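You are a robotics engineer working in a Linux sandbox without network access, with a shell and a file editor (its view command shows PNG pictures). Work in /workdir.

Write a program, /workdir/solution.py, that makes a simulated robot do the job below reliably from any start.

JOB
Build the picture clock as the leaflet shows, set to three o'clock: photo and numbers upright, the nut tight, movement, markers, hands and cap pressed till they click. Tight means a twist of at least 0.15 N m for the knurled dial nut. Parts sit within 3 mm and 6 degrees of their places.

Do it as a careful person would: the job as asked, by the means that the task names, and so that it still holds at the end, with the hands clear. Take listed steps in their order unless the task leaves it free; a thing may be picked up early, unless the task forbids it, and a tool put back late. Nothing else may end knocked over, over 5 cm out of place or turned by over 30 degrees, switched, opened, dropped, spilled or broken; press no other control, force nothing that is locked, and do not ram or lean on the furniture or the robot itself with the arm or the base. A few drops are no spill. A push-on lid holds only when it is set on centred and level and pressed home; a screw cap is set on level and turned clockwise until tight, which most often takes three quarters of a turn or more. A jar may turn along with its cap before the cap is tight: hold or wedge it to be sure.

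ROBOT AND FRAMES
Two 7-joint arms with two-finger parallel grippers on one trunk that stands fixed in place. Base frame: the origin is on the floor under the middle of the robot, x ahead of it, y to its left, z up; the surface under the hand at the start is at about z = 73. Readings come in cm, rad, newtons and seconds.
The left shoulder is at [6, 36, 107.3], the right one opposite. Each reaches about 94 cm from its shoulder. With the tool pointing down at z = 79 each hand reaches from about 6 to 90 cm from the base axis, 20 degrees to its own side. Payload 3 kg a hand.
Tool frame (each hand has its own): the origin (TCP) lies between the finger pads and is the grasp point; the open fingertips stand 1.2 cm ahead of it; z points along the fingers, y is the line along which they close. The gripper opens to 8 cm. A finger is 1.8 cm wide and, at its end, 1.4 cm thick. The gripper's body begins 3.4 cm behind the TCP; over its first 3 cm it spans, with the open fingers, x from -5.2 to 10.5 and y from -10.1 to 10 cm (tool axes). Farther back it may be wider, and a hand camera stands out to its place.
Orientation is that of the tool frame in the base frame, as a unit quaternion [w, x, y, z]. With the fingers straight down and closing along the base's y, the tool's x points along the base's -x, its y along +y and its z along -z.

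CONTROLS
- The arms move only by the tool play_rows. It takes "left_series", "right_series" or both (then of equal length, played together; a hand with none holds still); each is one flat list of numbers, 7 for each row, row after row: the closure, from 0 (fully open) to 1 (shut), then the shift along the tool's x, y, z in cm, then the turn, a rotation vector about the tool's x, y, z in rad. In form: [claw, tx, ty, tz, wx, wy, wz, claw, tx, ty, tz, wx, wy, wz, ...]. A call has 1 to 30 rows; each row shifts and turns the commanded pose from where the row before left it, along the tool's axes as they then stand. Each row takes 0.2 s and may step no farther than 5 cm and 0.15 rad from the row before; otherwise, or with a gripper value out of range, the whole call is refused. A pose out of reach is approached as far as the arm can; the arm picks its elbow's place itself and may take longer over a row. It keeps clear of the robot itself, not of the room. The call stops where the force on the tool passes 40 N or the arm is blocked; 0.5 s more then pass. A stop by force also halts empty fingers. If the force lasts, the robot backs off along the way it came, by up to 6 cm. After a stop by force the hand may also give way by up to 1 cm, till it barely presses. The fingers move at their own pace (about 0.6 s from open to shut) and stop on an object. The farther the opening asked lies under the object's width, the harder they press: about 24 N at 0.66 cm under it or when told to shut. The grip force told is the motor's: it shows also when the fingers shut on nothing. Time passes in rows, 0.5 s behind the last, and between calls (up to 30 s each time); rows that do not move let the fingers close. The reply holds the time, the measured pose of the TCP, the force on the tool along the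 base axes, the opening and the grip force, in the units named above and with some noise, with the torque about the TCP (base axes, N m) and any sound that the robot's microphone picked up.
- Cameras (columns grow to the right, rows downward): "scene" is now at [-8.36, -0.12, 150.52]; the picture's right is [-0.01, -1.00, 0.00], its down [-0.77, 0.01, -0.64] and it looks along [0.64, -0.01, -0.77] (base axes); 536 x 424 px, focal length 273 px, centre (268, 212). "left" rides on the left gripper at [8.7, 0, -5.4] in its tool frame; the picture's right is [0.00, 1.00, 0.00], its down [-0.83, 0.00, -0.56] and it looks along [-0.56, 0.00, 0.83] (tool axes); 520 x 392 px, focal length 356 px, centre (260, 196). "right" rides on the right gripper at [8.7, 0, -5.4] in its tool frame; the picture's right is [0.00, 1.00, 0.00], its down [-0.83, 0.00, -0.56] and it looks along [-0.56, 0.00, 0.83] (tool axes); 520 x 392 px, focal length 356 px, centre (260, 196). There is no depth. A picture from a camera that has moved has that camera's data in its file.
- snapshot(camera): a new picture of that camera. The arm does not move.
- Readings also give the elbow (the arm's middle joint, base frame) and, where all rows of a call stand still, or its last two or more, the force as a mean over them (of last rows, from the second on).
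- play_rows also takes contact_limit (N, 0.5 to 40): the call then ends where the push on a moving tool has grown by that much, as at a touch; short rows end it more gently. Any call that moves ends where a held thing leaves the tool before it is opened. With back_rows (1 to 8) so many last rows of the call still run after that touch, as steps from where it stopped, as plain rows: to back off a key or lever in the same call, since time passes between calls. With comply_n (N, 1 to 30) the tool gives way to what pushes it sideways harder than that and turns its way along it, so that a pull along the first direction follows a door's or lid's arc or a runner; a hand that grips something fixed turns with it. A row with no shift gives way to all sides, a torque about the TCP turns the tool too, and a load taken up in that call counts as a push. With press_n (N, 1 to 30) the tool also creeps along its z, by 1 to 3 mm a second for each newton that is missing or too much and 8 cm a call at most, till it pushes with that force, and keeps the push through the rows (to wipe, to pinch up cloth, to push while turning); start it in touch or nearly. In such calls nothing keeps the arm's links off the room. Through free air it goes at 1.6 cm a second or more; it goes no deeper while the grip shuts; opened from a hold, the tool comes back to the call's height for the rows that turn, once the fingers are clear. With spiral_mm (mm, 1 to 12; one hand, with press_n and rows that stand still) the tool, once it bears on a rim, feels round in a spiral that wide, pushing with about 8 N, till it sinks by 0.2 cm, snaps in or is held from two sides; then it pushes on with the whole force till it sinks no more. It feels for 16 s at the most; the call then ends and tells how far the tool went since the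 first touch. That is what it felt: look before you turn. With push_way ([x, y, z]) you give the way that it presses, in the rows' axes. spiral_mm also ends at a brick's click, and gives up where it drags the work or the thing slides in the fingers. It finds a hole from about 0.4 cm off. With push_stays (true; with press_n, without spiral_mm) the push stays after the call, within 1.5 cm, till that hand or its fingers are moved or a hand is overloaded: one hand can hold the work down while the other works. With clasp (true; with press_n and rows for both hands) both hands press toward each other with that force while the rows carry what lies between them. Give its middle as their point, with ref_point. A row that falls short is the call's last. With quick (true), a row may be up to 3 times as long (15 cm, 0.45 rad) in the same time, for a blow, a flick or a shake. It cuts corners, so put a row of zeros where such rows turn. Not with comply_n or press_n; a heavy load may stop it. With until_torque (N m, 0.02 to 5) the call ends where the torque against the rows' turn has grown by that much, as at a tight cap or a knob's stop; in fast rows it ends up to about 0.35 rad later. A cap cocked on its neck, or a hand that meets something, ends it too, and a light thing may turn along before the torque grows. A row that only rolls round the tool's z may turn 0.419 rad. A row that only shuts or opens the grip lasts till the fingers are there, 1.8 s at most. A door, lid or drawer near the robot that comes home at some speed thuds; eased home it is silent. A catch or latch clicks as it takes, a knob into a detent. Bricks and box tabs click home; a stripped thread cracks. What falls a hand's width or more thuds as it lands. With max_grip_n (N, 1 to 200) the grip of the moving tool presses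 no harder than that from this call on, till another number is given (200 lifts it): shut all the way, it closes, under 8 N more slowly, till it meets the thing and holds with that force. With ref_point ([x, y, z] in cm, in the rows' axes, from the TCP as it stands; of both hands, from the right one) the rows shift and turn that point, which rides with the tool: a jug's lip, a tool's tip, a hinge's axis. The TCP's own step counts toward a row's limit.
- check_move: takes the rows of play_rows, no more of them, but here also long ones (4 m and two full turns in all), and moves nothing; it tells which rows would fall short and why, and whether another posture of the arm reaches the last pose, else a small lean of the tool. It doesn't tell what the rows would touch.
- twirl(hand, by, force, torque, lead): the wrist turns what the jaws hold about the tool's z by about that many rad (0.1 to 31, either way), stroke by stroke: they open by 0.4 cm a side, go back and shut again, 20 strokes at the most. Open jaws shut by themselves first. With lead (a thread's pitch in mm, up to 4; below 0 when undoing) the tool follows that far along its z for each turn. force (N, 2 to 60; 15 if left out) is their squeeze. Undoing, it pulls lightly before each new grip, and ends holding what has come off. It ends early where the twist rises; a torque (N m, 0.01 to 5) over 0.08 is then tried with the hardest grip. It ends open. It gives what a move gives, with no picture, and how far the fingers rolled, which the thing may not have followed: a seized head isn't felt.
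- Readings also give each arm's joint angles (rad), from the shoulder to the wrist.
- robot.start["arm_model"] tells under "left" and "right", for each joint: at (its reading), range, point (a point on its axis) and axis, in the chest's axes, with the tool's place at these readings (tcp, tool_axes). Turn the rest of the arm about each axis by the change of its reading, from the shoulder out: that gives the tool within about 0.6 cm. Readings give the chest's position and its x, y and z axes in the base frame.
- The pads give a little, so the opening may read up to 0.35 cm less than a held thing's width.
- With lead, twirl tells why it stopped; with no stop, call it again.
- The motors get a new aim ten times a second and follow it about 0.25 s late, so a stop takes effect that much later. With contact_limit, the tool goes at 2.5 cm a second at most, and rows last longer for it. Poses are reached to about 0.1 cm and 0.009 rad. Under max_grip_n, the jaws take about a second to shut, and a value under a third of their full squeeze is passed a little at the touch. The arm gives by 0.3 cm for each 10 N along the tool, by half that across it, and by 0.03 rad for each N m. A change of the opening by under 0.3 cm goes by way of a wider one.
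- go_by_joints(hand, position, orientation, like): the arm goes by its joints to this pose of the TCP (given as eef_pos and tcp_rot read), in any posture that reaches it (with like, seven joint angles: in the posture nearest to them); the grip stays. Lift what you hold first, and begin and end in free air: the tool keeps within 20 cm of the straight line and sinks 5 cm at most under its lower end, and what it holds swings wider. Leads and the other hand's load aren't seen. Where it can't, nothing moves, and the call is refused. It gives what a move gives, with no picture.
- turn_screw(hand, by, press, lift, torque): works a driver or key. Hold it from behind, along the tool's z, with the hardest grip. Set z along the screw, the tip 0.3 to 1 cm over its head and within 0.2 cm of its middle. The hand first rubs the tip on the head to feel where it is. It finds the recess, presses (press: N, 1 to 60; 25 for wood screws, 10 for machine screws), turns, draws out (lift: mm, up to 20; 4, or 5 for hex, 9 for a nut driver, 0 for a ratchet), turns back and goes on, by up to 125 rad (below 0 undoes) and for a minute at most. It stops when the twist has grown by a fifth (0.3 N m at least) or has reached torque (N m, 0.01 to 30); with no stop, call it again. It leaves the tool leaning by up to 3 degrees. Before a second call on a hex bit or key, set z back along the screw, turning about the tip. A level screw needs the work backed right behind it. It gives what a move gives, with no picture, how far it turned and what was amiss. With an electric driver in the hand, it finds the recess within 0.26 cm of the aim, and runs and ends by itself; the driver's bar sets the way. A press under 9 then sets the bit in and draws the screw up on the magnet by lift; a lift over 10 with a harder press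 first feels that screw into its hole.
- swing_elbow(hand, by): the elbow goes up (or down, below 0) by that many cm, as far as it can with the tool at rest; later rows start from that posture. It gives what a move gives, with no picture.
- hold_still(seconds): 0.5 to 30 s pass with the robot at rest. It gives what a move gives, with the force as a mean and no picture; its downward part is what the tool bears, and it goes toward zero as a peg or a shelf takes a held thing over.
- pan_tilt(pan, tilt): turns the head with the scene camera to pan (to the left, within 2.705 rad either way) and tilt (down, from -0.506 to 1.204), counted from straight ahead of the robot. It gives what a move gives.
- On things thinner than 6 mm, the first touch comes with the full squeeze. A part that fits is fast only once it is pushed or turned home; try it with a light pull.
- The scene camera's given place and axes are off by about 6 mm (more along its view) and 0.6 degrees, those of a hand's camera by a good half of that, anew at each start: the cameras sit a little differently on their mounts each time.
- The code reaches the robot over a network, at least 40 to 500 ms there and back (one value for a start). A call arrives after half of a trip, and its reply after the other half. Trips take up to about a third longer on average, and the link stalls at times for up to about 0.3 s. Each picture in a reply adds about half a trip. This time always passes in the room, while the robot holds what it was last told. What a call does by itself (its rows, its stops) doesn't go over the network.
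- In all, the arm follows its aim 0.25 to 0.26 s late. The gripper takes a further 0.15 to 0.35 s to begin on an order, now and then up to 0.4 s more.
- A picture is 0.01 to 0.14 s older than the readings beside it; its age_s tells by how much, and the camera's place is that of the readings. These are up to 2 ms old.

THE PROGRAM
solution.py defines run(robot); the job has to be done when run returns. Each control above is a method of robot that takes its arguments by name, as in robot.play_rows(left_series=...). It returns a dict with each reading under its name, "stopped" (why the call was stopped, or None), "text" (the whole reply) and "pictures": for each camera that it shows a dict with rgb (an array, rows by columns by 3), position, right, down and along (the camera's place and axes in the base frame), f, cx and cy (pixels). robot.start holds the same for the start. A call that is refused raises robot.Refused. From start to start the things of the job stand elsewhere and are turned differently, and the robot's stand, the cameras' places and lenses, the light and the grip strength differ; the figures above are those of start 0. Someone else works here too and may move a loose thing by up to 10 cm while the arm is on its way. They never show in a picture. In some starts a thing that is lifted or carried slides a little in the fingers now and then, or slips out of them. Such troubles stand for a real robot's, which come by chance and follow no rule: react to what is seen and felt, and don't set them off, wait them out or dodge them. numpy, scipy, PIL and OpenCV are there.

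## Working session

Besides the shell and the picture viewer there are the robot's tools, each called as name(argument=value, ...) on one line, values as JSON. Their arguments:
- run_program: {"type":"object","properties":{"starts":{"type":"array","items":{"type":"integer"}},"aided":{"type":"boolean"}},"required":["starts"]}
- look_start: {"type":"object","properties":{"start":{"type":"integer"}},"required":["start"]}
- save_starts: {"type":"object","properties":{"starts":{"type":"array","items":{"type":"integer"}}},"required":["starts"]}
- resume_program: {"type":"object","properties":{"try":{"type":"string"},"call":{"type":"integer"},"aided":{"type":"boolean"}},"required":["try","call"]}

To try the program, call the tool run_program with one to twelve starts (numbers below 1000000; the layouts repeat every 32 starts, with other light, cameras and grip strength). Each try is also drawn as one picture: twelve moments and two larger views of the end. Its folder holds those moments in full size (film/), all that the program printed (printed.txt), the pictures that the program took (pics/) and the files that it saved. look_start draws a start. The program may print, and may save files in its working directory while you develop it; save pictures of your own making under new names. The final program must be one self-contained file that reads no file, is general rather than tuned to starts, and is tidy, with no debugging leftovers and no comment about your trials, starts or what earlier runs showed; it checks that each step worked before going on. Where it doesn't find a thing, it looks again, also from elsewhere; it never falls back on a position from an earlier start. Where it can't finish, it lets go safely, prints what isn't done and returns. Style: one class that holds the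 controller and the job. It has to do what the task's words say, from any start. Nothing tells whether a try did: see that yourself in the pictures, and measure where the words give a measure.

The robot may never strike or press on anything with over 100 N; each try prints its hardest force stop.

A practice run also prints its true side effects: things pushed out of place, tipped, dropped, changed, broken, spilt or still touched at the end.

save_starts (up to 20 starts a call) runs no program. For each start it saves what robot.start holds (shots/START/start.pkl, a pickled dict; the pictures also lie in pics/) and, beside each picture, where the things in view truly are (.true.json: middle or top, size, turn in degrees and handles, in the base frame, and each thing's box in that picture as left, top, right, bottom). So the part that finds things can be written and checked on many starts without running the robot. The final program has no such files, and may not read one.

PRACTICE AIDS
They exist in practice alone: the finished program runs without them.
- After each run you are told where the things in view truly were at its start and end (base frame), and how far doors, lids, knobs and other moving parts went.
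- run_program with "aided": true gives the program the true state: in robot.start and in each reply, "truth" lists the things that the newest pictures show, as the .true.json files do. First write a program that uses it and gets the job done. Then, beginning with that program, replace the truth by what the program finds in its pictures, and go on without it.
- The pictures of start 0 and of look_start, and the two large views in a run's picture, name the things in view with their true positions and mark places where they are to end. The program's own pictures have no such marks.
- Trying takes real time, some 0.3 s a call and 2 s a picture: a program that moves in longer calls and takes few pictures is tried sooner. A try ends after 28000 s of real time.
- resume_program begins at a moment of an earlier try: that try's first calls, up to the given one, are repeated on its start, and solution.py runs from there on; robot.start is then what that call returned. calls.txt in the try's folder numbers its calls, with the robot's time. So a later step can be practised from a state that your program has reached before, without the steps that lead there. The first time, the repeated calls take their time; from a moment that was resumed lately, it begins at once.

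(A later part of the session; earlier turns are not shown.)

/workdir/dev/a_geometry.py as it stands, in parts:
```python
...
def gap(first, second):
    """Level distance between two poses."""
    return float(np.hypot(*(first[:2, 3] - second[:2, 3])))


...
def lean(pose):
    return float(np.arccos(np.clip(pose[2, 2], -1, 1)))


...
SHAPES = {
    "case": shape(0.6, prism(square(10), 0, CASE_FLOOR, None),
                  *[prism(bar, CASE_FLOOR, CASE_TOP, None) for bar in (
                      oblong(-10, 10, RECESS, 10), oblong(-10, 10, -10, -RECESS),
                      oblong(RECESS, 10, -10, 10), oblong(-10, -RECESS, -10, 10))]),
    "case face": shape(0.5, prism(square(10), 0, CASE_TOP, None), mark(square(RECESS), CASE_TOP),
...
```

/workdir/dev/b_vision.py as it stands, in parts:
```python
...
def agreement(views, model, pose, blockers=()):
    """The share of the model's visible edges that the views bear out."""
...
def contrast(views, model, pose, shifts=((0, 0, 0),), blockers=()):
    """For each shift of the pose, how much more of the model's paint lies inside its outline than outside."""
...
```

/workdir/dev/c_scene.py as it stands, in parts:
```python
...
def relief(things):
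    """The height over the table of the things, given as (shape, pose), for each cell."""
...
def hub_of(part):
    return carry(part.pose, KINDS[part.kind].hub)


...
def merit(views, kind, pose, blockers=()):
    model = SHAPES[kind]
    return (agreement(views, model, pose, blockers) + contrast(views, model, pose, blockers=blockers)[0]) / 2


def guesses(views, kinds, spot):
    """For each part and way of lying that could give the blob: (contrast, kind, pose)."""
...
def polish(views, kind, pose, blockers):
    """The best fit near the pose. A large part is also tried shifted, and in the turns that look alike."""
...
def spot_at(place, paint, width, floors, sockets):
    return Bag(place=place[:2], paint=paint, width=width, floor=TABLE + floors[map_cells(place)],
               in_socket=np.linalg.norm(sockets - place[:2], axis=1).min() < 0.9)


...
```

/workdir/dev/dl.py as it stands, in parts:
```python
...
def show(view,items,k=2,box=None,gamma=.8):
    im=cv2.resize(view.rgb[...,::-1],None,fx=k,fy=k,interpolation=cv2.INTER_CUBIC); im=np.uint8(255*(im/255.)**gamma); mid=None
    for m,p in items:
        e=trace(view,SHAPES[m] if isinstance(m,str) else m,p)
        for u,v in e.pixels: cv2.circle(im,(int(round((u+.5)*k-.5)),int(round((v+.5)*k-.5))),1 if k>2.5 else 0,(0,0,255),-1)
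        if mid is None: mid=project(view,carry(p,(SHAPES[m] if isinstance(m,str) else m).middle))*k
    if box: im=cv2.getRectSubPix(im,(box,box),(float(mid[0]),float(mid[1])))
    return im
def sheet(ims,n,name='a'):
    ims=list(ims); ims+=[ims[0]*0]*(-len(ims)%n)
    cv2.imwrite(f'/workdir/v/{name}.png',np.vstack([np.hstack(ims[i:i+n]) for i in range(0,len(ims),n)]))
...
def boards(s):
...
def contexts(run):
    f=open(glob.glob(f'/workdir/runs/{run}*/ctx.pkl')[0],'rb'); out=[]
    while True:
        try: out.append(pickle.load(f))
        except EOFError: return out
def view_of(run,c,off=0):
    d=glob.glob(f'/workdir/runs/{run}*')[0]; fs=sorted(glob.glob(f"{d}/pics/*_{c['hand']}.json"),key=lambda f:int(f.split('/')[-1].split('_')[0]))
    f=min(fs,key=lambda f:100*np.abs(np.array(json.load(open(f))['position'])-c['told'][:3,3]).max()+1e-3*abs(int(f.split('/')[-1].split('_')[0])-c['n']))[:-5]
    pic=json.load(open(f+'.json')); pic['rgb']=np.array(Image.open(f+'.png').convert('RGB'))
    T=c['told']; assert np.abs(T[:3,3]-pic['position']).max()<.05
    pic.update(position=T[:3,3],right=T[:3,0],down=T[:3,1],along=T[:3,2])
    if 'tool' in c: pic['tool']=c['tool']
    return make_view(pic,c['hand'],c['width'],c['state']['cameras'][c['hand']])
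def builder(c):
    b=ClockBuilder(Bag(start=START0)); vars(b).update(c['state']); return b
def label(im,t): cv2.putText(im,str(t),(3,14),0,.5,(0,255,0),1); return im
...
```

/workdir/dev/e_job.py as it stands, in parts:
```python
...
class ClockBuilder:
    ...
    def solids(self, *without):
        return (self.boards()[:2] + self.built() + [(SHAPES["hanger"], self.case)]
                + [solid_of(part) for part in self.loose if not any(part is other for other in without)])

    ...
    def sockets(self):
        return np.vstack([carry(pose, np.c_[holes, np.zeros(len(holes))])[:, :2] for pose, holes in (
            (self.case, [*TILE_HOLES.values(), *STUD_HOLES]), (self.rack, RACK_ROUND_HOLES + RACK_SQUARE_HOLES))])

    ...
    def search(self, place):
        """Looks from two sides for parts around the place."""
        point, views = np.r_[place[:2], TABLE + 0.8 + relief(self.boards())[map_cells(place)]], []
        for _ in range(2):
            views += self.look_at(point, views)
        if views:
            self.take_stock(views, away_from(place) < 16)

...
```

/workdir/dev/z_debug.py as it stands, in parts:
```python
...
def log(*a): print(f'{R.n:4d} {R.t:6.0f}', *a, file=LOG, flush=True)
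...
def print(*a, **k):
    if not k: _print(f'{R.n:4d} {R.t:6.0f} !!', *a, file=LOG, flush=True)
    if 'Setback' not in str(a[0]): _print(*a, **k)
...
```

```bash
cd /workdir; cat dev/a_geometry.py; sed -n 60,120p dev/dl.py; cat dev/q13.py
```

```text
"""Builds the picture clock as its leaflet shows it, set to three o'clock.

Every part is a small solid model. Parts are found, and followed in the fingers, by laying
the model's edges on the pictures of the hand cameras. Lengths are in cm, angles in rad.
"""
import re
from itertools import cycle, product
from types import SimpleNamespace as Bag

import cv2
import numpy as np
from scipy import ndimage
from scipy.spatial.transform import Rotation

TABLE = 73.0
UP = np.array([0.0, 0.0, 1.0])
QUARTER = np.pi / 2


# ---------------------------------------------------------------- poses (4 x 4 matrices)

def rigid(at=(0, 0, 0), turn=(0, 0, 0)):
    pose = np.eye(4)
    pose[:3, :3] = cv2.Rodrigues(np.array(turn, float))[0]
    pose[:3, 3] = at
    return pose


def yawed(at, yaw):
    return rigid(at, (0, 0, yaw))


def inverse(pose):
    return np.linalg.inv(pose)


def carry(pose, points):
    return np.asarray(points) @ pose[:3, :3].T + pose[:3, 3]


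def nudged(pose, step):
    """The pose shifted by step[:3] and turned about its own origin by step[3:], in outer axes."""
    out = rigid(turn=step[3:]) @ pose
    out[:3, 3] = pose[:3, 3] + step[:3]
    return out


def shifted(pose, shift):
    return rigid(shift) @ pose


def turn_between(first, second):
    return Rotation.from_matrix(second[:3, :3] @ first[:3, :3].T).as_rotvec()


def gap(first, second):
    """Level distance between two poses."""
    return float(np.hypot(*(first[:2, 3] - second[:2, 3])))


def heading(pose):
    return float(np.arctan2(pose[1, 0], pose[0, 0]))


def lean(pose):
    return float(np.arccos(np.clip(pose[2, 2], -1, 1)))


def wrap(angle, period=2 * np.pi):
    return (angle + period / 2) % period - period / 2


def unit(vectors):
    return vectors / np.maximum(np.linalg.norm(vectors, axis=-1, keepdims=True), 1e-9)


def tool_pose(at, yaw, pitch=0.0):
    """Fingers down. At yaw 0 they close along y; pitch swings them away from the camera's side."""
    return yawed(at, yaw) @ rigid(turn=(0, np.pi - pitch, 0))


# ---------------------------------------------------------------- solid models

def ring(radius, x=0.0, y=0.0, count=24):
    angle = (np.arange(count) + 0.5) * 2 * np.pi / count
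    return np.c_[x + radius * np.cos(angle), y + radius * np.sin(angle)]


def oblong(x0, x1, y0, y1):
    return np.array([(x0, y0), (x1, y0), (x1, y1), (x0, y1)], float)


def square(half, x=0.0, y=0.0):
    return oblong(x - half, x + half, y - half, y + half)


def solid(outline, levels, paint):
    """A convex body: the outline (anticlockwise), scaled at each (scale, height) of levels."""
    rings = np.array([np.c_[np.multiply(outline, s), np.full(len(outline), z)] for s, z in levels])
    ahead = np.roll(rings, -1, axis=1)
    sides = unit(np.cross(ahead[:-1] - rings[:-1], rings[1:] - rings[:-1]))
    lid = np.broadcast_to(UP, rings[:1].shape)
    faces = np.concatenate([-lid, sides, lid])
    edges = [(rings, ahead, faces[:-1], faces[1:], True),
             (rings[:-1], rings[1:], np.roll(sides, 1, axis=1), sides, len(outline) < 12)]
    normals = np.vstack([-UP, sides.reshape(-1, 3), UP])
    anchors = np.vstack([rings[0, 0], rings[:-1].reshape(-1, 3), rings[-1, 0]])
    return Bag(edges=edges, paint=paint, corners=rings.reshape(-1, 3),
               planes=(normals, (normals * anchors).sum(1)))


def prism(outline, low, high, paint):
    return solid(outline, [(1, low), (1, high)], paint)


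def lathe(levels, paint):
    return solid(ring(1.0), levels, paint)


def mark(outline, height, facing=1):
    """A line on a level face: the rim of a hole, or print."""
    points = np.c_[outline, np.full(len(outline), height)]
    normal = np.broadcast_to(UP * facing, points.shape)
    return Bag(edges=[(points, np.roll(points, -1, axis=0), normal, normal, True)], paint=None, corners=None)


def shape(spacing, *pieces, probe=0.11):
    """Pieces joined into a model that holds points along all of its edges."""
    rows = []
    for piece in pieces:
        for *arrays, sharp in piece.edges:
            for start, end, one, other in zip(*(np.reshape(a, (-1, 3)) for a in arrays)):
                length = np.linalg.norm(end - start)
                count = max(1, round(length / spacing))
                for share in (np.arange(count) + 0.5) / count:
                    rows.append((start + share * (end - start), (end - start) / length, one, other,
                                 length / count, sharp, PAINTS.index(piece.paint)))
    points, along, one, other, length, sharp, paint = (np.array(column) for column in zip(*rows))
    bodies = [piece for piece in pieces if piece.corners is not None]
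    corners = np.vstack([body.corners for body in bodies])
    return Bag(points=points, along=along, one=one, other=other, length=length, sharp=sharp, paint=paint,
               bodies=bodies, corners=corners, middle=(corners.min(0) + corners.max(0)) / 2,
               extent=np.linalg.norm(np.ptp(corners, axis=0)) / 2, probe=probe)


def clock_hand(hole, blade):
    return shape(0.3, prism(ring(0.9), 0, 0.8, "dark"), prism(np.array(blade), 0, 0.15, "dark"),
                 mark(ring(hole, count=12), 0.8), mark(ring(hole, count=12), 0, -1))


PAINTS = ("no wood", "brass", "dark", "blue", None)
TILE_HOLES = {9: (-7.8, 0), 6: (0, -7.8), 3: (7.8, 0), 12: (0, 7.8)}
STUD_HOLES = [(4.5, 7.8), (7.8, 4.5), (7.8, -4.5), (4.5, -7.8), (-4.5, -7.8), (-7.8, -4.5), (-7.8, 4.5), (-4.5, 7.8)]
RACK_SQUARE_HOLES = [(-8.1, 5.6), (2.7, 0), (8.1, 0), (-2.7, -5.6)]
RACK_ROUND_HOLES = [h for h in product((-8.1, -2.7, 2.7, 8.1), (-5.6, 0, 5.6)) if h not in RACK_SQUARE_HOLES]
POCKET = [(-2.53, -3.63), (2.53, -3.63), (2.53, -2.1), (4.6, -2.1), (4.6, 0.7), (2.53, 0.7), (2.53, 2.23),
          (-2.53, 2.23), (-2.53, 0.7), (-4.6, 0.7), (-4.6, -2.1), (-2.53, -2.1)]
CASE_TOP, CASE_FLOOR, RACK_TOP, RECESS, PIN = 3.6, 2.1, 1.6, 5.63, 0.8

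SHAPES = {
    "case": shape(0.6, prism(square(10), 0, CASE_FLOOR, None),
                  *[prism(bar, CASE_FLOOR, CASE_TOP, None) for bar in (
                      oblong(-10, 10, RECESS, 10), oblong(-10, 10, -10, -RECESS),
                      oblong(RECESS, 10, -10, 10), oblong(-10, -RECESS, -10, 10))]),
    "case face": shape(0.5, prism(square(10), 0, CASE_TOP, None), mark(square(RECESS), CASE_TOP),
                       *[mark(square(0.62, *h), CASE_TOP) for h in TILE_HOLES.values()],
                       *[mark(ring(0.41, *h, count=10), CASE_TOP) for h in STUD_HOLES]),
    "pocket": shape(0.4, prism(square(0.01), 0, 0.01, None), mark(np.array(POCKET), CASE_FLOOR)),
    "rack": shape(0.5, prism(oblong(-10.6, 10.6, -8.2, 8.2), 0, RACK_TOP, None),
                  *[mark(square(0.62, *h), RACK_TOP) for h in RACK_SQUARE_HOLES],
                  *[mark(ring(0.42, *h, count=10), RACK_TOP) for h in RACK_ROUND_HOLES]),
    "movement": shape(0.35, prism(oblong(-2.5, 2.5, -3.6, 2.2), 0, 1.6, "no wood"),
                      mark(oblong(-1.83, 1.83, -3.05, -1.8), 1.6), prism(ring(0.6, count=16), 1.6, 4.0, None),
                      prism(ring(0.4, count=12), 4.0, 4.9, None), prism(ring(0.2, count=12), 4.9, 6.3, None), probe=0.45),
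    "photo": shape(0.5, prism(square(5.6), 0, 0.4, "no wood"), prism(ring(1.68), 0.4, 1.4, None),
                   mark(ring(0.66, count=12), 1.4), probe=0.6),
    "nut": shape(0.3, lathe([(1.2, 0), (1.3, 0.12), (1.3, 0.68), (1.2, 0.8)], "brass"),
                 mark(ring(0.63, count=16), 0.8), mark(ring(0.63, count=16), 0, -1)),
    "tile": shape(0.25, prism(square(1.27), PIN, 1.67, "dark"), prism(square(0.58), 0, PIN, "dark")),
    "stud": shape(0.2, lathe([(0.78, 0.78), (0.78, 1.52), (0.66, 1.67)], "brass"),
                  solid(ring(1.0, count=12), [(0.33, 0), (0.4, 0.08), (0.4, 0.78)], "brass")),
    "hour": clock_hand(0.44, [(0.8, -0.28), (2.65, -0.58), (4.2, -0.08), (4.2, 0.08), (2.65, 0.58), (0.8, 0.28)]),
    "minute": clock_hand(0.24, [(0.28, 0.8), (0.4, 3.8), (0.08, 6.2), (-0.08, 6.2), (-0.4, 3.8), (-0.28, 0.8)]),
    "cap": shape(0.2, lathe([(0.81, 0), (0.81, 0.8), (0.46, 1.1)], "brass"), mark(ring(0.24, count=8), 0, -1)),
    "candle": shape(0.4, prism(ring(1.1), 0, 8.0, "no wood"), prism(square(0.04), 8.0, 8.8, None), probe=0.3),
    "leaflet": shape(5.0, prism(oblong(0, 0.3, -21, 21), 0, 29.7, None)),
    "hanger": shape(0.5, prism(oblong(-1.5, 1.5, 10, 12.7), 0, 0.6, None)),
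}


def turns(count, period=2 * np.pi):
    return np.arange(count) * period / count


def traits(paint, widths, hub, rests, roam=0.5, twins=(0,)):
    """How to know a part: the paint and half widths of its blob, the middle of its thickest piece, the
    (tilt, yaws) it can rest in, how far the blob may lie from that middle, and turns that look alike."""
    return Bag(paint=paint, widths=widths, hub=np.array(hub, float), rests=rests, roam=roam, twins=twins)


KINDS = {
    "movement": traits("dark", (1.0, 4), (0, -0.7, 0.8), [(0, turns(12, np.pi))], 3.0, turns(4)),
    "photo": traits("blue", (1.0, 7), (0, 0, 0.4), [(0, turns(12, QUARTER))], 5.0),
    "nut": traits("brass", (0.3, 1.9), (0, 0, 0.4), [(0, [0]), (QUARTER, turns(6, np.pi))]),
    "tile": traits("dark", (0.5, 2.3), (0, 0, 1.25), [
        (0, turns(6, QUARTER)), (np.pi, turns(6, QUARTER)), (0.85, turns(16)), (QUARTER, turns(16))]),
    "stud": traits("brass", (0.3, 1.5), (0, 0, 1.25), [(0, [0]), (np.pi, [0]), (1.1, turns(12)), (QUARTER, turns(12))]),
    "hour": traits("dark", (0.5, 1.5), (0, 0, 0.4), [(0, turns(24))], 0.9),
    "minute": traits("dark", (0.5, 1.5), (0, 0, 0.4), [(0, turns(36))], 0.9),
    "cap": traits("brass", (0.3, 1.5), (0, 0, 0.5), [(0, [0]), (np.pi, [0]), (QUARTER, turns(8))]),
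    "candle": traits("no wood", (0.5, 1.5), (0, 0, 4), [(0, [0])]),
}
SIX = [(0.3, 0.62), (0.05, 0.72), (-0.22, 0.56), (-0.34, 0.12), (-0.26, -0.28), (0, -0.44), (0.26, -0.32),
       (0.35, -0.04), (0.24, 0.2), (0, 0.27), (-0.3, 0.08)]
NUMERALS = {
    6: [SIX],
    9: [[(-x, 0.28 - y) for x, y in SIX]],
    3: [[(-0.32, 0.52), (0, 0.72), (0.3, 0.55), (0.26, 0.26), (-0.05, 0.15), (0.28, 0.04), (0.34, -0.22), (0, -0.44), (-0.34, -0.24)]],
    12: [[(-0.78, 0.5), (-0.46, 0.72), (-0.46, -0.44)], [(-0.78, -0.44), (-0.16, -0.44)],
         [(0.18, 0.5), (0.48, 0.72), (0.78, 0.52), (0.68, 0.2), (0.18, -0.3), (0.18, -0.44), (0.8, -0.44)]],
}
ROUND = ("nut", "stud", "cap", "candle")
MARKERS = ("tile", "stud")
SPINNING = ("movement", "photo", "hour", "minute")  # pinched by a round piece
LOOK_ALIKES = {"tile": "tile", "stud": "cap", "cap": "stud", "hour": "minute", "minute": "hour"}
LEAFLET_LEAN = 0.32
        if d[i]>(3 if k in('hour','minute','movement') else 1.2): print('   MISS',k,t['centre'],t.get('tilt')); continue
        used.add(i); per={'tile':90,'photo':90}.get(k,360); dy=0 if k in('stud','nut','cap') or t['tilt']>5 else wrap(np.degrees(heading(p.pose))-t['yaw'],per)
        if p.kind!=k or abs(np.degrees(lean(p.pose))-t['tilt'])>8 or d[i]>.25 or abs(dy)>4: print('   BAD',k,t['centre'],t['tilt'],'->',p.kind,round(np.degrees(lean(p.pose))),round(d[i],2),round(dy),round(p.merit,2),p.views,getattr(p,'rivals',''))
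        else: good.append(p.merit); errs.append(d[i])
    print('   extra',[(p.kind,round(np.degrees(lean(p.pose))),*map(round,centre(p)[:2]),round(float(p.merit),2)) for i,p in enumerate(P) if i not in used])
    print('   good',len(good),np.sort(good)[:4].round(2),'err',np.max(errs).round(2))
from PIL import Image
def contexts(run):
    f=open(glob.glob(f'/workdir/runs/{run}*/ctx.pkl')[0],'rb'); out=[]
    while True:
        try: out.append(pickle.load(f))
        except EOFError: return out
def view_of(run,c,off=0):
    d=glob.glob(f'/workdir/runs/{run}*')[0]; fs=sorted(glob.glob(f"{d}/pics/*_{c['hand']}.json"),key=lambda f:int(f.split('/')[-1].split('_')[0]))
    f=min(fs,key=lambda f:100*np.abs(np.array(json.load(open(f))['position'])-c['told'][:3,3]).max()+1e-3*abs(int(f.split('/')[-1].split('_')[0])-c['n']))[:-5]
    pic=json.load(open(f+'.json')); pic['rgb']=np.array(Image.open(f+'.png').convert('RGB'))
    T=c['told']; assert np.abs(T[:3,3]-pic['position']).max()<.05
    pic.update(position=T[:3,3],right=T[:3,0],down=T[:3,1],along=T[:3,2])
    if 'tool' in c: pic['tool']=c['tool']
    return make_view(pic,c['hand'],c['width'],c['state']['cameras'][c['hand']])
def builder(c):
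    b=ClockBuilder(Bag(start=START0)); vars(b).update(c['state']); return b
def label(im,t): cv2.putText(im,str(t),(3,14),0,.5,(0,255,0),1); return im
def scan_of(run,n=28):
    d=glob.glob(f'/workdir/runs/{run}*')[0]; P=[]
    for f in [f for f in sorted(glob.glob(d+'/pics/*.json'),key=lambda f:int(f.split('/')[-1].split('_')[0])) if '/000_' not in f and 'true' not in f][:n]:
        pic=json.load(open(f)); pic['rgb']=np.array(Image.open(f[:-5]+'.png').convert('RGB')); P.append(('left' if 'left' in f else 'right',pic))
    cams={h:Bag(fault=np.eye(4),wood=wood_hue([p for k,p in P[:28] if k==h])) for h in SIDES}
    return [make_view(p,h,8,cams[h]) for h,p in P],cams
def scanned(run,n=28):
    V,cams=scan_of(run,n); b=ClockBuilder(Bag(start=START0)); b.cameras=cams; f=f'/workdir/v/sc{run}.pkl'
    if os.path.exists(f):
        b.case,b.rack,b.cameras=pickle.load(open(f,'rb')); b.steps=leaflet_steps(b.case)
        for v in V: aim_view(v,b.cameras[v.hand].fault)
    else:
        b.find_boards(V[:28]); pickle.dump((b.case,b.rack,b.cameras),open(f,'wb'))
        for v in V: aim_view(v,b.cameras[v.hand].fault)
    return V,b

def truth_of(run):
    f=open(glob.glob(f'/workdir/runs/{run}*/truth.pkl')[0],'rb'); T={}
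    while True:
        try: n,ts=pickle.load(f)
        except EOFError: return list(T.values())
        for t in ts:
            if not any(k[0]==t['name'] and np.linalg.norm(np.subtract(k[1],t['centre']))<.5 for k in T): T[(t['name'],tuple(t['centre']))]=t
NEW=[40,44,45,46,47,48,50,51,52,53,55,57]
def mapped(s):
    b=ClockBuilder(Bag(start=START0)); b.case,b.rack,b.walls,o,b.loose,C,b.leaflet=(pickle.load(open(f'/workdir/v/n{s}.pkl','rb'))+(np.eye(4),))[:7]
    b.walls,o=(np.pad(a,((CELLS[0]-len(a),0),(0,0))) for a in (b.walls,o))
    b.obstacles=np.where(distance_to(relief(map(solid_of,C))>0)<1.6,b.walls,o); b.loose+=C; b.candle_homes=[c.pose[:2,3] for c in C]
    b.steps=leaflet_steps(b.case); return b
exec(open('/workdir/dev/dl.py').read())
ims=[]
run=sys.argv[1]; ns=list(map(int,sys.argv[2:]))
for c in contexts(run):
    if c['n'] in ns:
        v=view_of(run,c); b=builder(c)
        if b.held: it=[(b.held.part.kind,v.tool@b.held.pose)]
        else:
            p=min(b.loose,key=lambda p:gap(p.pose,v.tool)); it=[(p.kind,p.pose)]
        ims.append(label(show(v,it,3,400,.6),c['n']))
sheet(ims,5)
```

```bash
cd /workdir; cat dev/b_vision.py
```

```text
# ---------------------------------------------------------------- pictures

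MOUNT = rigid((8.64, 0, -5.37)) @ rigid(turn=(0, -0.597, 0)) @ rigid(turn=(0, 0, QUARTER))
FLAT = (1.0, 1.0, 0, 0, 0, 0.3)


def finger_outlines(width):
    """For each finger, corners that span its pad and its shank, in the tool's frame."""
    pad = list(product((-0.9, 0.9), (0, 1.4), (-0.7, 1.2)))
    shank = list(product((-1.05, 1.05), (0.7, 1.5), (-0.7,))) + list(product((-1.1, 1.1), (1.4, 2.8), (-2.6,)))
    return [(np.array(part) + (0, width / 2, 0)) * (1, side, 1) for side in (1, -1) for part in (pad, shank)]


def ramp(values, low, high):
    return np.clip((values - low) / (high - low), 0, 1)


def hues(rgb):
    """Red over green and green over blue, as logarithms."""
    return np.log(np.float32(rgb) + 8) @ np.float32([[1, 0], [-1, 1], [0, -1]])


def wood_hue(pictures):
    """The colour that most of a camera's pictures of the table show."""
    seen = np.vstack([hues(cv2.blur(picture["rgb"], (5, 5))[:280:6, ::6]).reshape(-1, 2) for picture in pictures])
    warm = seen[(seen.sum(1) > np.percentile(seen.sum(1), 45)) & (seen.sum(1) < np.percentile(seen.sum(1), 95))]
    return np.median(warm, 0)


def paint_map(smooth, wood):
    """How much each pixel looks like each of the PAINTS."""
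    red, green = np.moveaxis(hues(smooth) - wood, 2, 0)
    timber = ramp(cv2.GaussianBlur(2.2 * red - green, (0, 0), 1.0), -0.1, -0.06)
    small = cv2.resize(smooth[..., 0], None, fx=0.25, fy=0.25, interpolation=cv2.INTER_AREA)
    around = cv2.morphologyEx(cv2.medianBlur(np.uint8(small), 11), cv2.MORPH_CLOSE, np.ones((27, 27), np.uint8))
    if timber.mean() > 0.15:
        around = np.minimum(around, np.percentile(smooth[..., 0][timber > 0.5], 80))
    shade = np.log((cv2.resize(np.float32(around), smooth.shape[1::-1]) + 8) / (smooth[..., 0] + 8))
    blue = ramp(-red, 0.28, 0.4) * ramp(-green, 0.1, 0.25)
    brass = ramp(green - 1.2 * red, 0.07, 0.25) * ramp(red, -0.2, -0.1)
    dark = ramp(shade, 0.2, 0.65) * ramp(-red - green, 0.05, 0.25) * (1 - blue)
    return np.uint8(255 * np.dstack([1 - timber * (1 - dark), brass, dark, blue]))


def make_view(picture, hand, width, camera):
    """A hand camera's picture with its edge and colour maps. camera: the error of its mount, its colour of wood."""
    axes = Rotation.from_matrix(np.array([picture[k] for k in ("right", "down", "along")]).T)
    told, rgb = rigid(picture["position"], axes.as_rotvec()), np.ascontiguousarray(picture["rgb"])
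    smooth = cv2.GaussianBlur(np.float32(rgb), (0, 0), 0.8)
    mixed = smooth @ np.float32([[0.33, 0.8, 0.4], [0.45, -0.8, 0.6], [0.22, 0, -1.0]])
    level = cv2.GaussianBlur(mixed[..., 0], (0, 0), 2.0)[..., None] + 25
    dx, dy = (np.int16(cv2.Sobel(mixed, -1, k, 1 - k, scale=1250) / level) for k in (1, 0))
    view = Bag(hand=hand, width=width, wood=camera.wood, rgb=rgb, told=told, tool=picture["tool"], f=picture["f"],
               dx=dx, dy=dy, centre=np.array([picture["cx"], picture["cy"]]) - 0.5, paint=paint_map(smooth, camera.wood))
    aim_view(view, camera.fault)
    return view


def aim_view(view, fault):
    """Sets the camera's true pose and marks the pixels that the fingers leave free."""
    view.pose = view.told @ fault
    view.eye = view.pose[:3, 3]
    free = np.zeros(view.rgb.shape[:2], np.uint8)
    free[2:-2, 2:-2] = 1
    for corners in finger_outlines(view.width):
        fill_hull(free, project(view, carry(view.tool, corners)), 0)
    view.free = cv2.erode(free, np.ones((5, 5), np.uint8))


def fill_hull(image, pixels, value):
    cv2.fillConvexPoly(image, cv2.convexHull(np.int32(np.round(np.multiply(pixels, 16)))), value, shift=4)


def project(view, points, pose=None):
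    pose = view.pose if pose is None else pose
    local = (points - pose[:3, 3]) @ pose[:3, :3]
    return local[..., :2] / np.maximum(local[..., 2:], 0.5) * view.f + view.centre


def sample(image, pixels):
    """The image's values at these pixels (any leading shape), zero outside."""
    flat = np.float32(pixels).reshape(-1, pixels.shape[-2], 2)
    values = cv2.remap(image, flat, None, cv2.INTER_LINEAR)
    return np.float32(values.reshape(pixels.shape[:-1] + image.shape[2:]))


def magnification(view, point):
    """Pixels for one cm at that point."""
    return view.f / max((point - view.eye) @ view.pose[:3, 2], 1.0)


def hidden(points, eye, things):
    """Which of the points the things, given as (shape, pose), hide from the eye."""
    out = np.zeros(len(points), bool)
    for model, pose in things:
        back = inverse(pose)
        start = carry(back, points)
        ray = unit(carry(back, eye) - start)
        if np.linalg.norm(np.cross(model.middle - start, ray), axis=1).min() > model.extent:
            continue
        for normals, offsets in (body.planes for body in model.bodies):
            slope = ray @ normals.T
            way = (offsets - 0.01 - start @ normals.T) / np.where(np.abs(slope) < 1e-9, 1e-9, slope)
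            leaves = np.where(slope > -1e-9, way, np.inf).min(1)
            out |= leaves > np.maximum(np.where(slope <= -1e-9, way, -np.inf).max(1), 0) + 0.01
    return out


def visible(view, points, blockers=()):
    seen = sample(view.free, project(view, points)) > 0
    if seen.any():
        seen[seen] = ~hidden(points[seen], view.eye, blockers)
    return seen


def trace(view, model, pose, blockers=()):
    """The model's edge points that the view shows, with their pixels and outward normals."""
    sight = unit(carry(inverse(pose), view.eye) - model.points)
    one, other = (sight * model.one).sum(1), (sight * model.other).sum(1)
    rim = (one > 0) != (other > 0)
    keep = np.flatnonzero(rim | model.sharp & (np.minimum(one, other) > 0.12))
    itself = [(model, pose)] if len(model.bodies) > 1 else []
    if len(keep):
        keep = keep[visible(view, carry(pose, model.points[keep]), itself + list(blockers))]
    world = carry(pose, model.points[keep])
    pixels = project(view, world)
    tangent = (project(view, world + 0.01 * model.along[keep] @ pose[:3, :3].T) - pixels) * 100
    outward = project(view, world + 0.01 * (model.one + model.other)[keep] @ pose[:3, :3].T) - pixels
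    normal = unit(tangent[:, ::-1] * (1, -1))
    normal *= np.where((normal * outward).sum(1) < 0, -1, 1)[:, None]
    return Bag(view=view, points=model.points[keep], pixels=pixels, normal=normal, rim=rim[keep],
               paint=model.paint[keep], length=model.length[keep] * np.linalg.norm(tangent, axis=1),
               scale=magnification(view, carry(pose, model.middle)))


def traces(views, model, pose, blockers=()):
    return [edges for edges in (trace(view, model, pose, blockers) for view in views) if len(edges.points) > 3]


def edge_strength(view, pixels, normal):
    """How sharply the colour changes across the normal."""
    change = sample(view.dx, pixels) * normal[..., :1] + sample(view.dy, pixels) * normal[..., 1:]
    return np.sqrt(np.einsum("...i,...i", change, change)) / 1e4


def match(edges, reach):
    """Looks reach cm along each normal for the picture's edge; adds its pixel and a weight."""
    edges.reach = max(1.5, round(2 * reach * edges.scale) / 2)
    steps = np.arange(-edges.reach - 0.5, edges.reach + 0.6, 0.5)
    pixels = edges.pixels[:, None] + edges.normal[:, None] * steps[:, None]
    strength = edge_strength(edges.view, pixels, edges.normal[:, None])
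    peak = (strength[:, 1:-1] >= strength[:, :-2]) & (strength[:, 1:-1] > strength[:, 2:])
    merit = peak * np.sqrt(strength[:, 1:-1]) * np.exp(-0.5 * (steps[1:-1] / edges.reach) ** 2)
    best, row = merit.argmax(1) + 1, np.arange(len(pixels))
    before, top, after = (strength[row, best + k] for k in (-1, 0, 1))
    edges.offset = steps[best] + 0.25 * np.clip((before - after) / np.minimum(before - 2 * top + after, -1e-6), -1, 1)
    edges.found = edges.pixels + edges.normal * edges.offset[:, None]
    edges.clear = peak.any(1) * np.clip(top / 0.045, 0, 1)
    edges.length = edges.length * np.where(edges.rim | (edges.paint != PAINTS.index("brass")), 1.0, 0.3)
    edges.weight = edges.clear ** 2 * np.clip(edges.length / 4, 0, 1)
    return edges


def misfit(edges, pose, camera=None):
    return ((project(edges.view, carry(pose, edges.points), camera) - edges.found) * edges.normal).sum(1)


def descend(errors, matched, start, spread):
    """Robust least squares on errors(x) in pixels; spread is how far each x is expected from zero."""
    weight = np.concatenate([edges.weight for edges in matched])
    tolerance = np.concatenate([np.full(len(edges.weight), edges.reach / 3) for edges in matched])
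    x, free = start.copy(), np.flatnonzero(spread)
    now = errors(x)
    slope = np.array([(errors(x + 1e-4 * np.eye(len(x))[k]) - now) / 1e-4 for k in free]).T
    step = np.zeros(len(free))
    for _ in range(5):
        trust = weight / (1 + ((now + slope @ step) / tolerance) ** 2)
        step = -np.linalg.solve(slope.T * trust @ slope + np.diag(spread[free] ** -2.0),
                                slope.T * trust @ now + x[free] / spread[free] ** 2)
    x[free] += step
    return x


def refine(views, model, pose, spread=FLAT, reaches=(0.3, 0.2, 0.1, 0.05), blockers=(), frame=None):
    """Moves the pose, in the axes of frame or else the base's, till the model's edges lie on those of the views."""
    frame = yawed(carry(pose, model.middle), 0) if frame is None else frame
    local, x = inverse(frame) @ pose, np.zeros(6)

    def moved(y):
        return frame @ rigid(y[:3], y[3:]) @ local

    for reach in reaches:
        matched = [match(edges, reach) for edges in traces(views, model, moved(x), blockers)]
        if matched:
            x = descend(lambda y: np.concatenate([misfit(edges, moved(y)) for edges in matched]),
                        matched, x, np.array(spread, float))
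    return moved(x)


def agreement(views, model, pose, blockers=()):
    """The share of the model's visible edges that the views bear out."""
    good, total = 0.0, 20.0
    for edges in traces(views, model, pose, blockers):
        match(edges, 0.08)
        good += edges.length @ (edges.clear * np.exp(-(edges.offset / max(0.9, 0.05 * edges.scale)) ** 2))
        total += edges.length.sum()
    return good / total


def contrast(views, model, pose, shifts=((0, 0, 0),), blockers=()):
    """For each shift of the pose, how much more of the model's paint lies inside its outline than outside."""
    good, total = np.zeros(len(shifts)), 20.0
    middle = carry(pose, model.middle)
    for edges in traces(views, model, pose, blockers):
        world = carry(pose, edges.points)
        backed = hidden(world, 2 * world - edges.view.eye, [(model, pose)] * (len(model.bodies) > 1))
        rim = np.flatnonzero(edges.rim & ~backed & (edges.paint < PAINTS.index(None)))
        if len(rim):
            moves = project(edges.view, middle + shifts) - project(edges.view, middle)
            across = edges.normal[rim] * max(1.3, model.probe * edges.scale)
            inside, outside = (sample(edges.view.paint, edges.pixels[rim] + side * across + moves[:, None])
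                               [:, np.arange(len(rim)), edges.paint[rim]] for side in (-1, 1))
            good += (inside - outside) @ edges.length[rim] / 255
            total += edges.length[rim].sum()
    return good / total
```

```bash
cd /workdir; cat > dev/q54.py <<'E'
exec(open('/workdir/dev/dl.py').read())
run='036_start161'; C=contexts(run); ims=[]
for ns in ((594,596),(712,714),(813,815),(603,605)):
    cs=[c for c in C if ns[0]-1<=c['n']<=ns[1]]; print([c['n'] for c in cs])
    V=[view_of(run,c) for c in cs]; b=builder(cs[-1])
    p=min(b.loose,key=lambda p:gap(p.pose,V[-1].tool)); bl=b.solids(p)
    spot=spot_at(hub_of(p),'brass',p.width,relief(b.boards()),b.sockets())
    for s,k,pose in sorted(guesses(V,['stud','cap'],spot),key=lambda g:-g[0]):
        q=polish(V,k,pose,bl); print('  ',k,round(np.degrees(lean(q))),round(s,2),'merit',round(merit(V,k,q,bl),2),[round(agreement([v],SHAPES[k],q,bl),2) for v in V],[round(contrast([v],SHAPES[k],q,blockers=bl)[0],2) for v in V],hub_of(q))
    for v,c in zip(V,cs): ims.append(label(show(v,[(p.kind,p.pose)],4,300,.6),c['n']))
sheet(ims,4)
E
timeout 200 python dev/q54.py
```

```text
[594, 596]Traceback (most recent call last):
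  File "/workdir/dev/q54.py", line 9, in <module>
    q=polish(V,k,pose,bl); print('  ',k,round(np.degrees(lean(q))),round(s,2),'merit',round(merit(V,k,q,bl),2),[round(agreement([v],SHAPES[k],q,bl),2) for v in V],[round(contrast([v],SHAPES[k],q,blockers=bl)[0],2) for v in V],hub_of(q))
                                                                                                                                                                                                                                  ~~~~~~^^^
  File "/workdir/dev/c_scene.py", line 239, in hub_of
    return carry(part.pose, KINDS[part.kind].hub)
                 ^^^^^^^^^
AttributeError: 'numpy.ndarray' object has no attribute 'pose'
```

View /workdir/v/a.png

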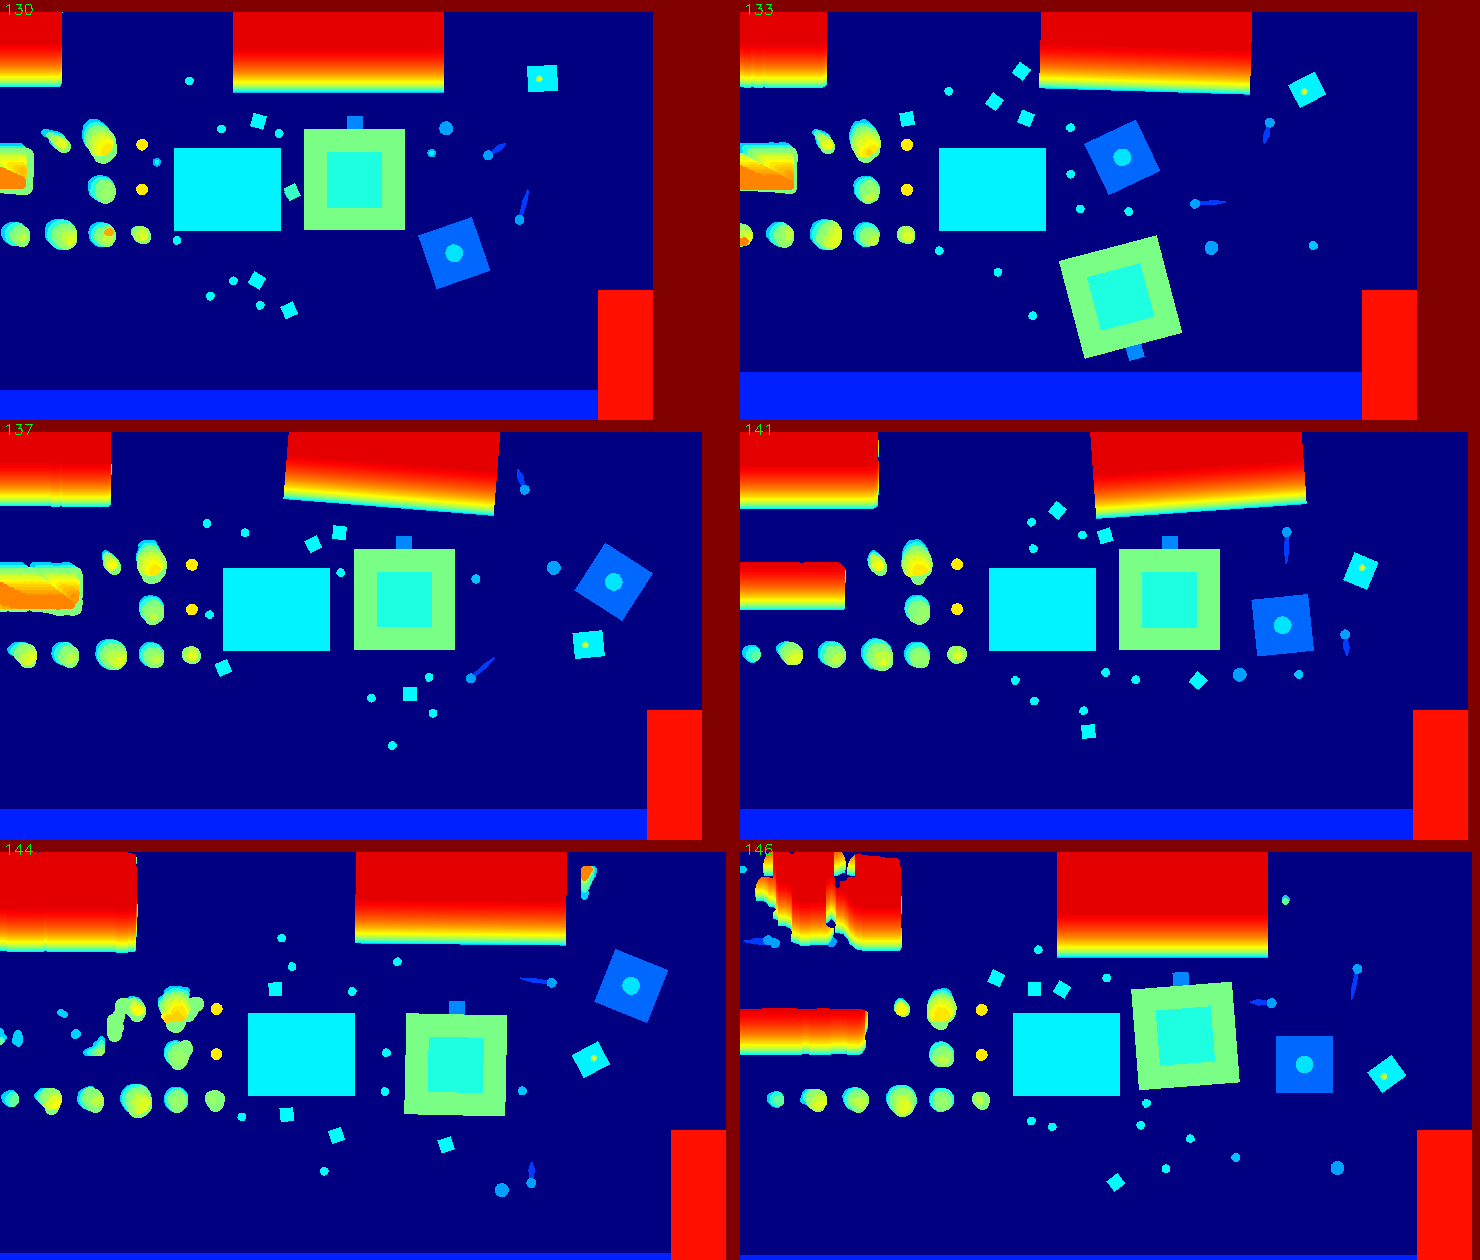

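```bash
cd /workdir; sed -i 's/,hub_of(q))/,carry(q,KINDS[k].hub))/' dev/q54.py; timeout 200 python dev/q54.py
```

```text
[594, 596]
   stud 180 0.87 merit 0.78 [np.float64(0.65), np.float64(0.66)] [np.float64(0.77), np.float64(0.87)] [71.435 26.569 73.42 ]
   cap 0 0.87 merit 0.8 [np.float64(0.67), np.float64(0.69)] [np.float64(0.76), np.float64(0.86)] [71.44  26.538 73.5  ]
   cap 90 0.74 merit 0.6 [np.float64(0.51), np.float64(0.5)] [np.float64(0.64), np.float64(0.62)] [71.439 26.622 73.803]
   cap 180 0.73 merit 0.68 [np.float64(0.63), np.float64(0.47)] [np.float64(0.73), np.float64(0.75)] [71.457 26.62  73.6  ]
   stud 0 0.7 merit 0.64 [np.float64(0.46), np.float64(0.49)] [np.float64(0.65), np.float64(0.79)] [71.468 26.791 74.25 ]
   stud 63 0.69 merit 0.55 [np.float64(0.43), np.float64(0.4)] [np.float64(0.61), np.float64(0.64)] [71.51  26.679 73.902]
   stud 90 0.56 merit 0.5 [np.float64(0.43), np.float64(0.45)] [np.float64(0.47), np.float64(0.54)] [71.451 26.465 73.773]
[712, 714]
   stud 180 0.88 merit 0.79 [np.float64(0.66), np.float64(0.66)] [np.float64(0.78), np.float64(0.86)] [71.422 26.558 73.42 ]
   cap 0 0.87 merit 0.81 [np.float64(0.71), np.float64(0.7)] [np.float64(0.78), np.float64(0.85)] [71.434 26.526 73.5  ]
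   cap 90 0.74 merit 0.62 [np.float64(0.52), np.float64(0.5)] [np.float64(0.69), np.float64(0.61)] [71.437 26.605 73.803]
   stud 0 0.7 merit 0.7 [np.float64(0.63), np.float64(0.52)] [np.float64(0.73), np.float64(0.76)] [71.459 26.764 74.25 ]
   stud 63 0.7 merit 0.56 [np.float64(0.45), np.float64(0.42)] [np.float64(0.63), np.float64(0.63)] [71.51  26.662 73.902]
   cap 180 0.69 merit 0.68 [np.float64(0.62), np.float64(0.46)] [np.float64(0.72), np.float64(0.76)] [71.44  26.613 73.6  ]
   stud 90 0.55 merit 0.51 [np.float64(0.44), np.float64(0.46)] [np.float64(0.48), np.float64(0.55)] [71.397 26.465 73.773]
[813, 815]
   stud 180 0.93 merit 0.83 [np.float64(0.7), np.float64(0.71)] [np.float64(0.85), np.float64(0.89)] [71.426 26.57  73.42 ]
   cap 0 0.81 merit 0.71 [np.float64(0.5), np.float64(0.63)] [np.float64(0.78), np.float64(0.76)] [71.44  26.723 73.5  ]
   stud 90 0.81 merit 0.64 [np.float64(0.52), np.float64(0.41)] [np.float64(0.81), np.float64(0.72)] [71.431 26.227 73.773]
   cap 180 0.74 merit 0.56 [np.float64(0.35), np.float64(0.47)] [np.float64(0.61), np.float64(0.68)] [71.39  26.402 73.6  ]
   cap 90 0.73 merit 0.56 [np.float64(0.39), np.float64(0.43)] [np.float64(0.67), np.float64(0.62)] [71.433 26.236 73.803]
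   stud 63 0.72 merit 0.59 [np.float64(0.36), np.float64(0.46)] [np.float64(0.63), np.float64(0.76)] [71.39  26.151 73.902]
   stud 0 0.65 merit 0.54 [np.float64(0.41), np.float64(0.32)] [np.float64(0.78), np.float64(0.55)] [71.39  26.166 74.25 ]
[603, 605]
   cap 0 0.69 merit 0.75 [np.float64(0.78), np.float64(0.77)] [np.float64(0.64), np.float64(0.66)] [ 88.586 -48.421  73.5  ]
   cap 90 0.62 merit 0.48 [np.float64(0.43), np.float64(0.43)] [np.float64(0.54), np.float64(0.46)] [ 88.009 -48.614  73.803]
   stud 180 0.58 merit 0.58 [np.float64(0.6), np.float64(0.49)] [np.float64(0.54), np.float64(0.58)] [ 88.429 -48.463  73.42 ]
   stud 90 0.53 merit 0.44 [np.float64(0.46), np.float64(0.34)] [np.float64(0.47), np.float64(0.44)] [ 88.193 -48.529  73.773]
   cap 180 0.51 merit 0.48 [np.float64(0.48), np.float64(0.46)] [np.float64(0.44), np.float64(0.43)] [ 88.233 -48.47   73.6  ]
   stud 63 0.43 merit 0.36 [np.float64(0.42), np.float64(0.3)] [np.float64(0.4), np.float64(0.27)] [ 88.181 -48.562  73.902]
   stud 0 0.29 merit 0.29 [np.float64(0.29), np.float64(0.37)] [np.float64(0.26), np.float64(0.2)] [ 87.839 -48.591  74.25 ]
```

View /workdir/v/a.png

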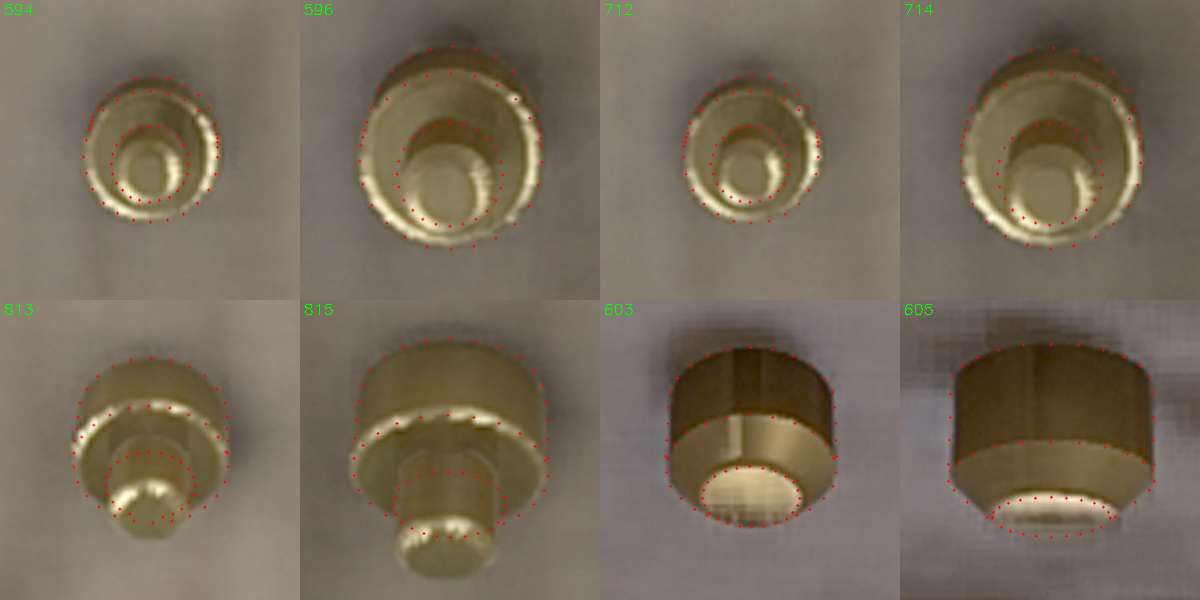

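```bash
cd /workdir; python - <<'E'
import glob,re,collections
st=collections.Counter()
for f in sorted(glob.glob('runs/02[5-9]*/log.txt')+glob.glob('runs/03*/log.txt')):
    seq='';name=''
    for l in open(f):
        if ' STEP ' in l:
            if 'F' in seq: st[(name,seq)]+=1
            seq=''; name=l.split()[3]
        m=re.search(r' home (True|False) \[\S+ \S+ (\S+) .*seat \[\S+ \S+ (\S+)',l)
        if m: seq+= 'T' if m[1]=='True' else 'F'+('d' if float(m[2])-float(m[3])<0.15 else '')
for k,v in sorted(st.items()): print(k,v)
E
cat mk.sh; cat ed.py
```

```text
('minute', 'FdFdFdFdFd') 1
('minute', 'FdT') 1
('stud', 'Fd') 1
('stud', 'FdT') 1
#!/bin/bash
# mk.sh [dev [run call] | final]
cd /workdir
if [ "$1" = final ]; then cat dev/[a-e]_*.py | grep -v '#DBG' > solution.py
else cat dev/[a-e]_*.py dev/z_debug.py > solution.py
 [ -n "$2" ] && sed -i "s/^RESUME = None/RESUME = ('$2', $3)/" solution.py
fi
python -c "import ast;ast.parse(open('/workdir/solution.py').read())"; wc -l solution.py
import sys
def sub(f,a,b,n=1):
    p='/workdir/dev/'+[x for x in ('a_geometry.py','b_vision.py','c_scene.py','d_reach.py','e_job.py','z_debug.py') if x[0]==f][0]; s=open(p).read()
    assert s.count(a)>=1,('missing',a[:60]); assert n==0 or s.count(a)==n,('count',s.count(a),a[:60])
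    open(p,'w').write(s.replace(a,b))
def swap(f,start,end,new):
    p='/workdir/dev/'+[x for x in ('a_geometry.py','b_vision.py','c_scene.py','d_reach.py','e_job.py','z_debug.py') if x[0]==f][0]; s=open(p).read()
    assert s.count(start)==1,('start',s.count(start),start); a=s.index(start); b=s.index(end,a+len(start)) if end else len(s)
    open(p,'w').write(s[:a]+new+s[b:])
```

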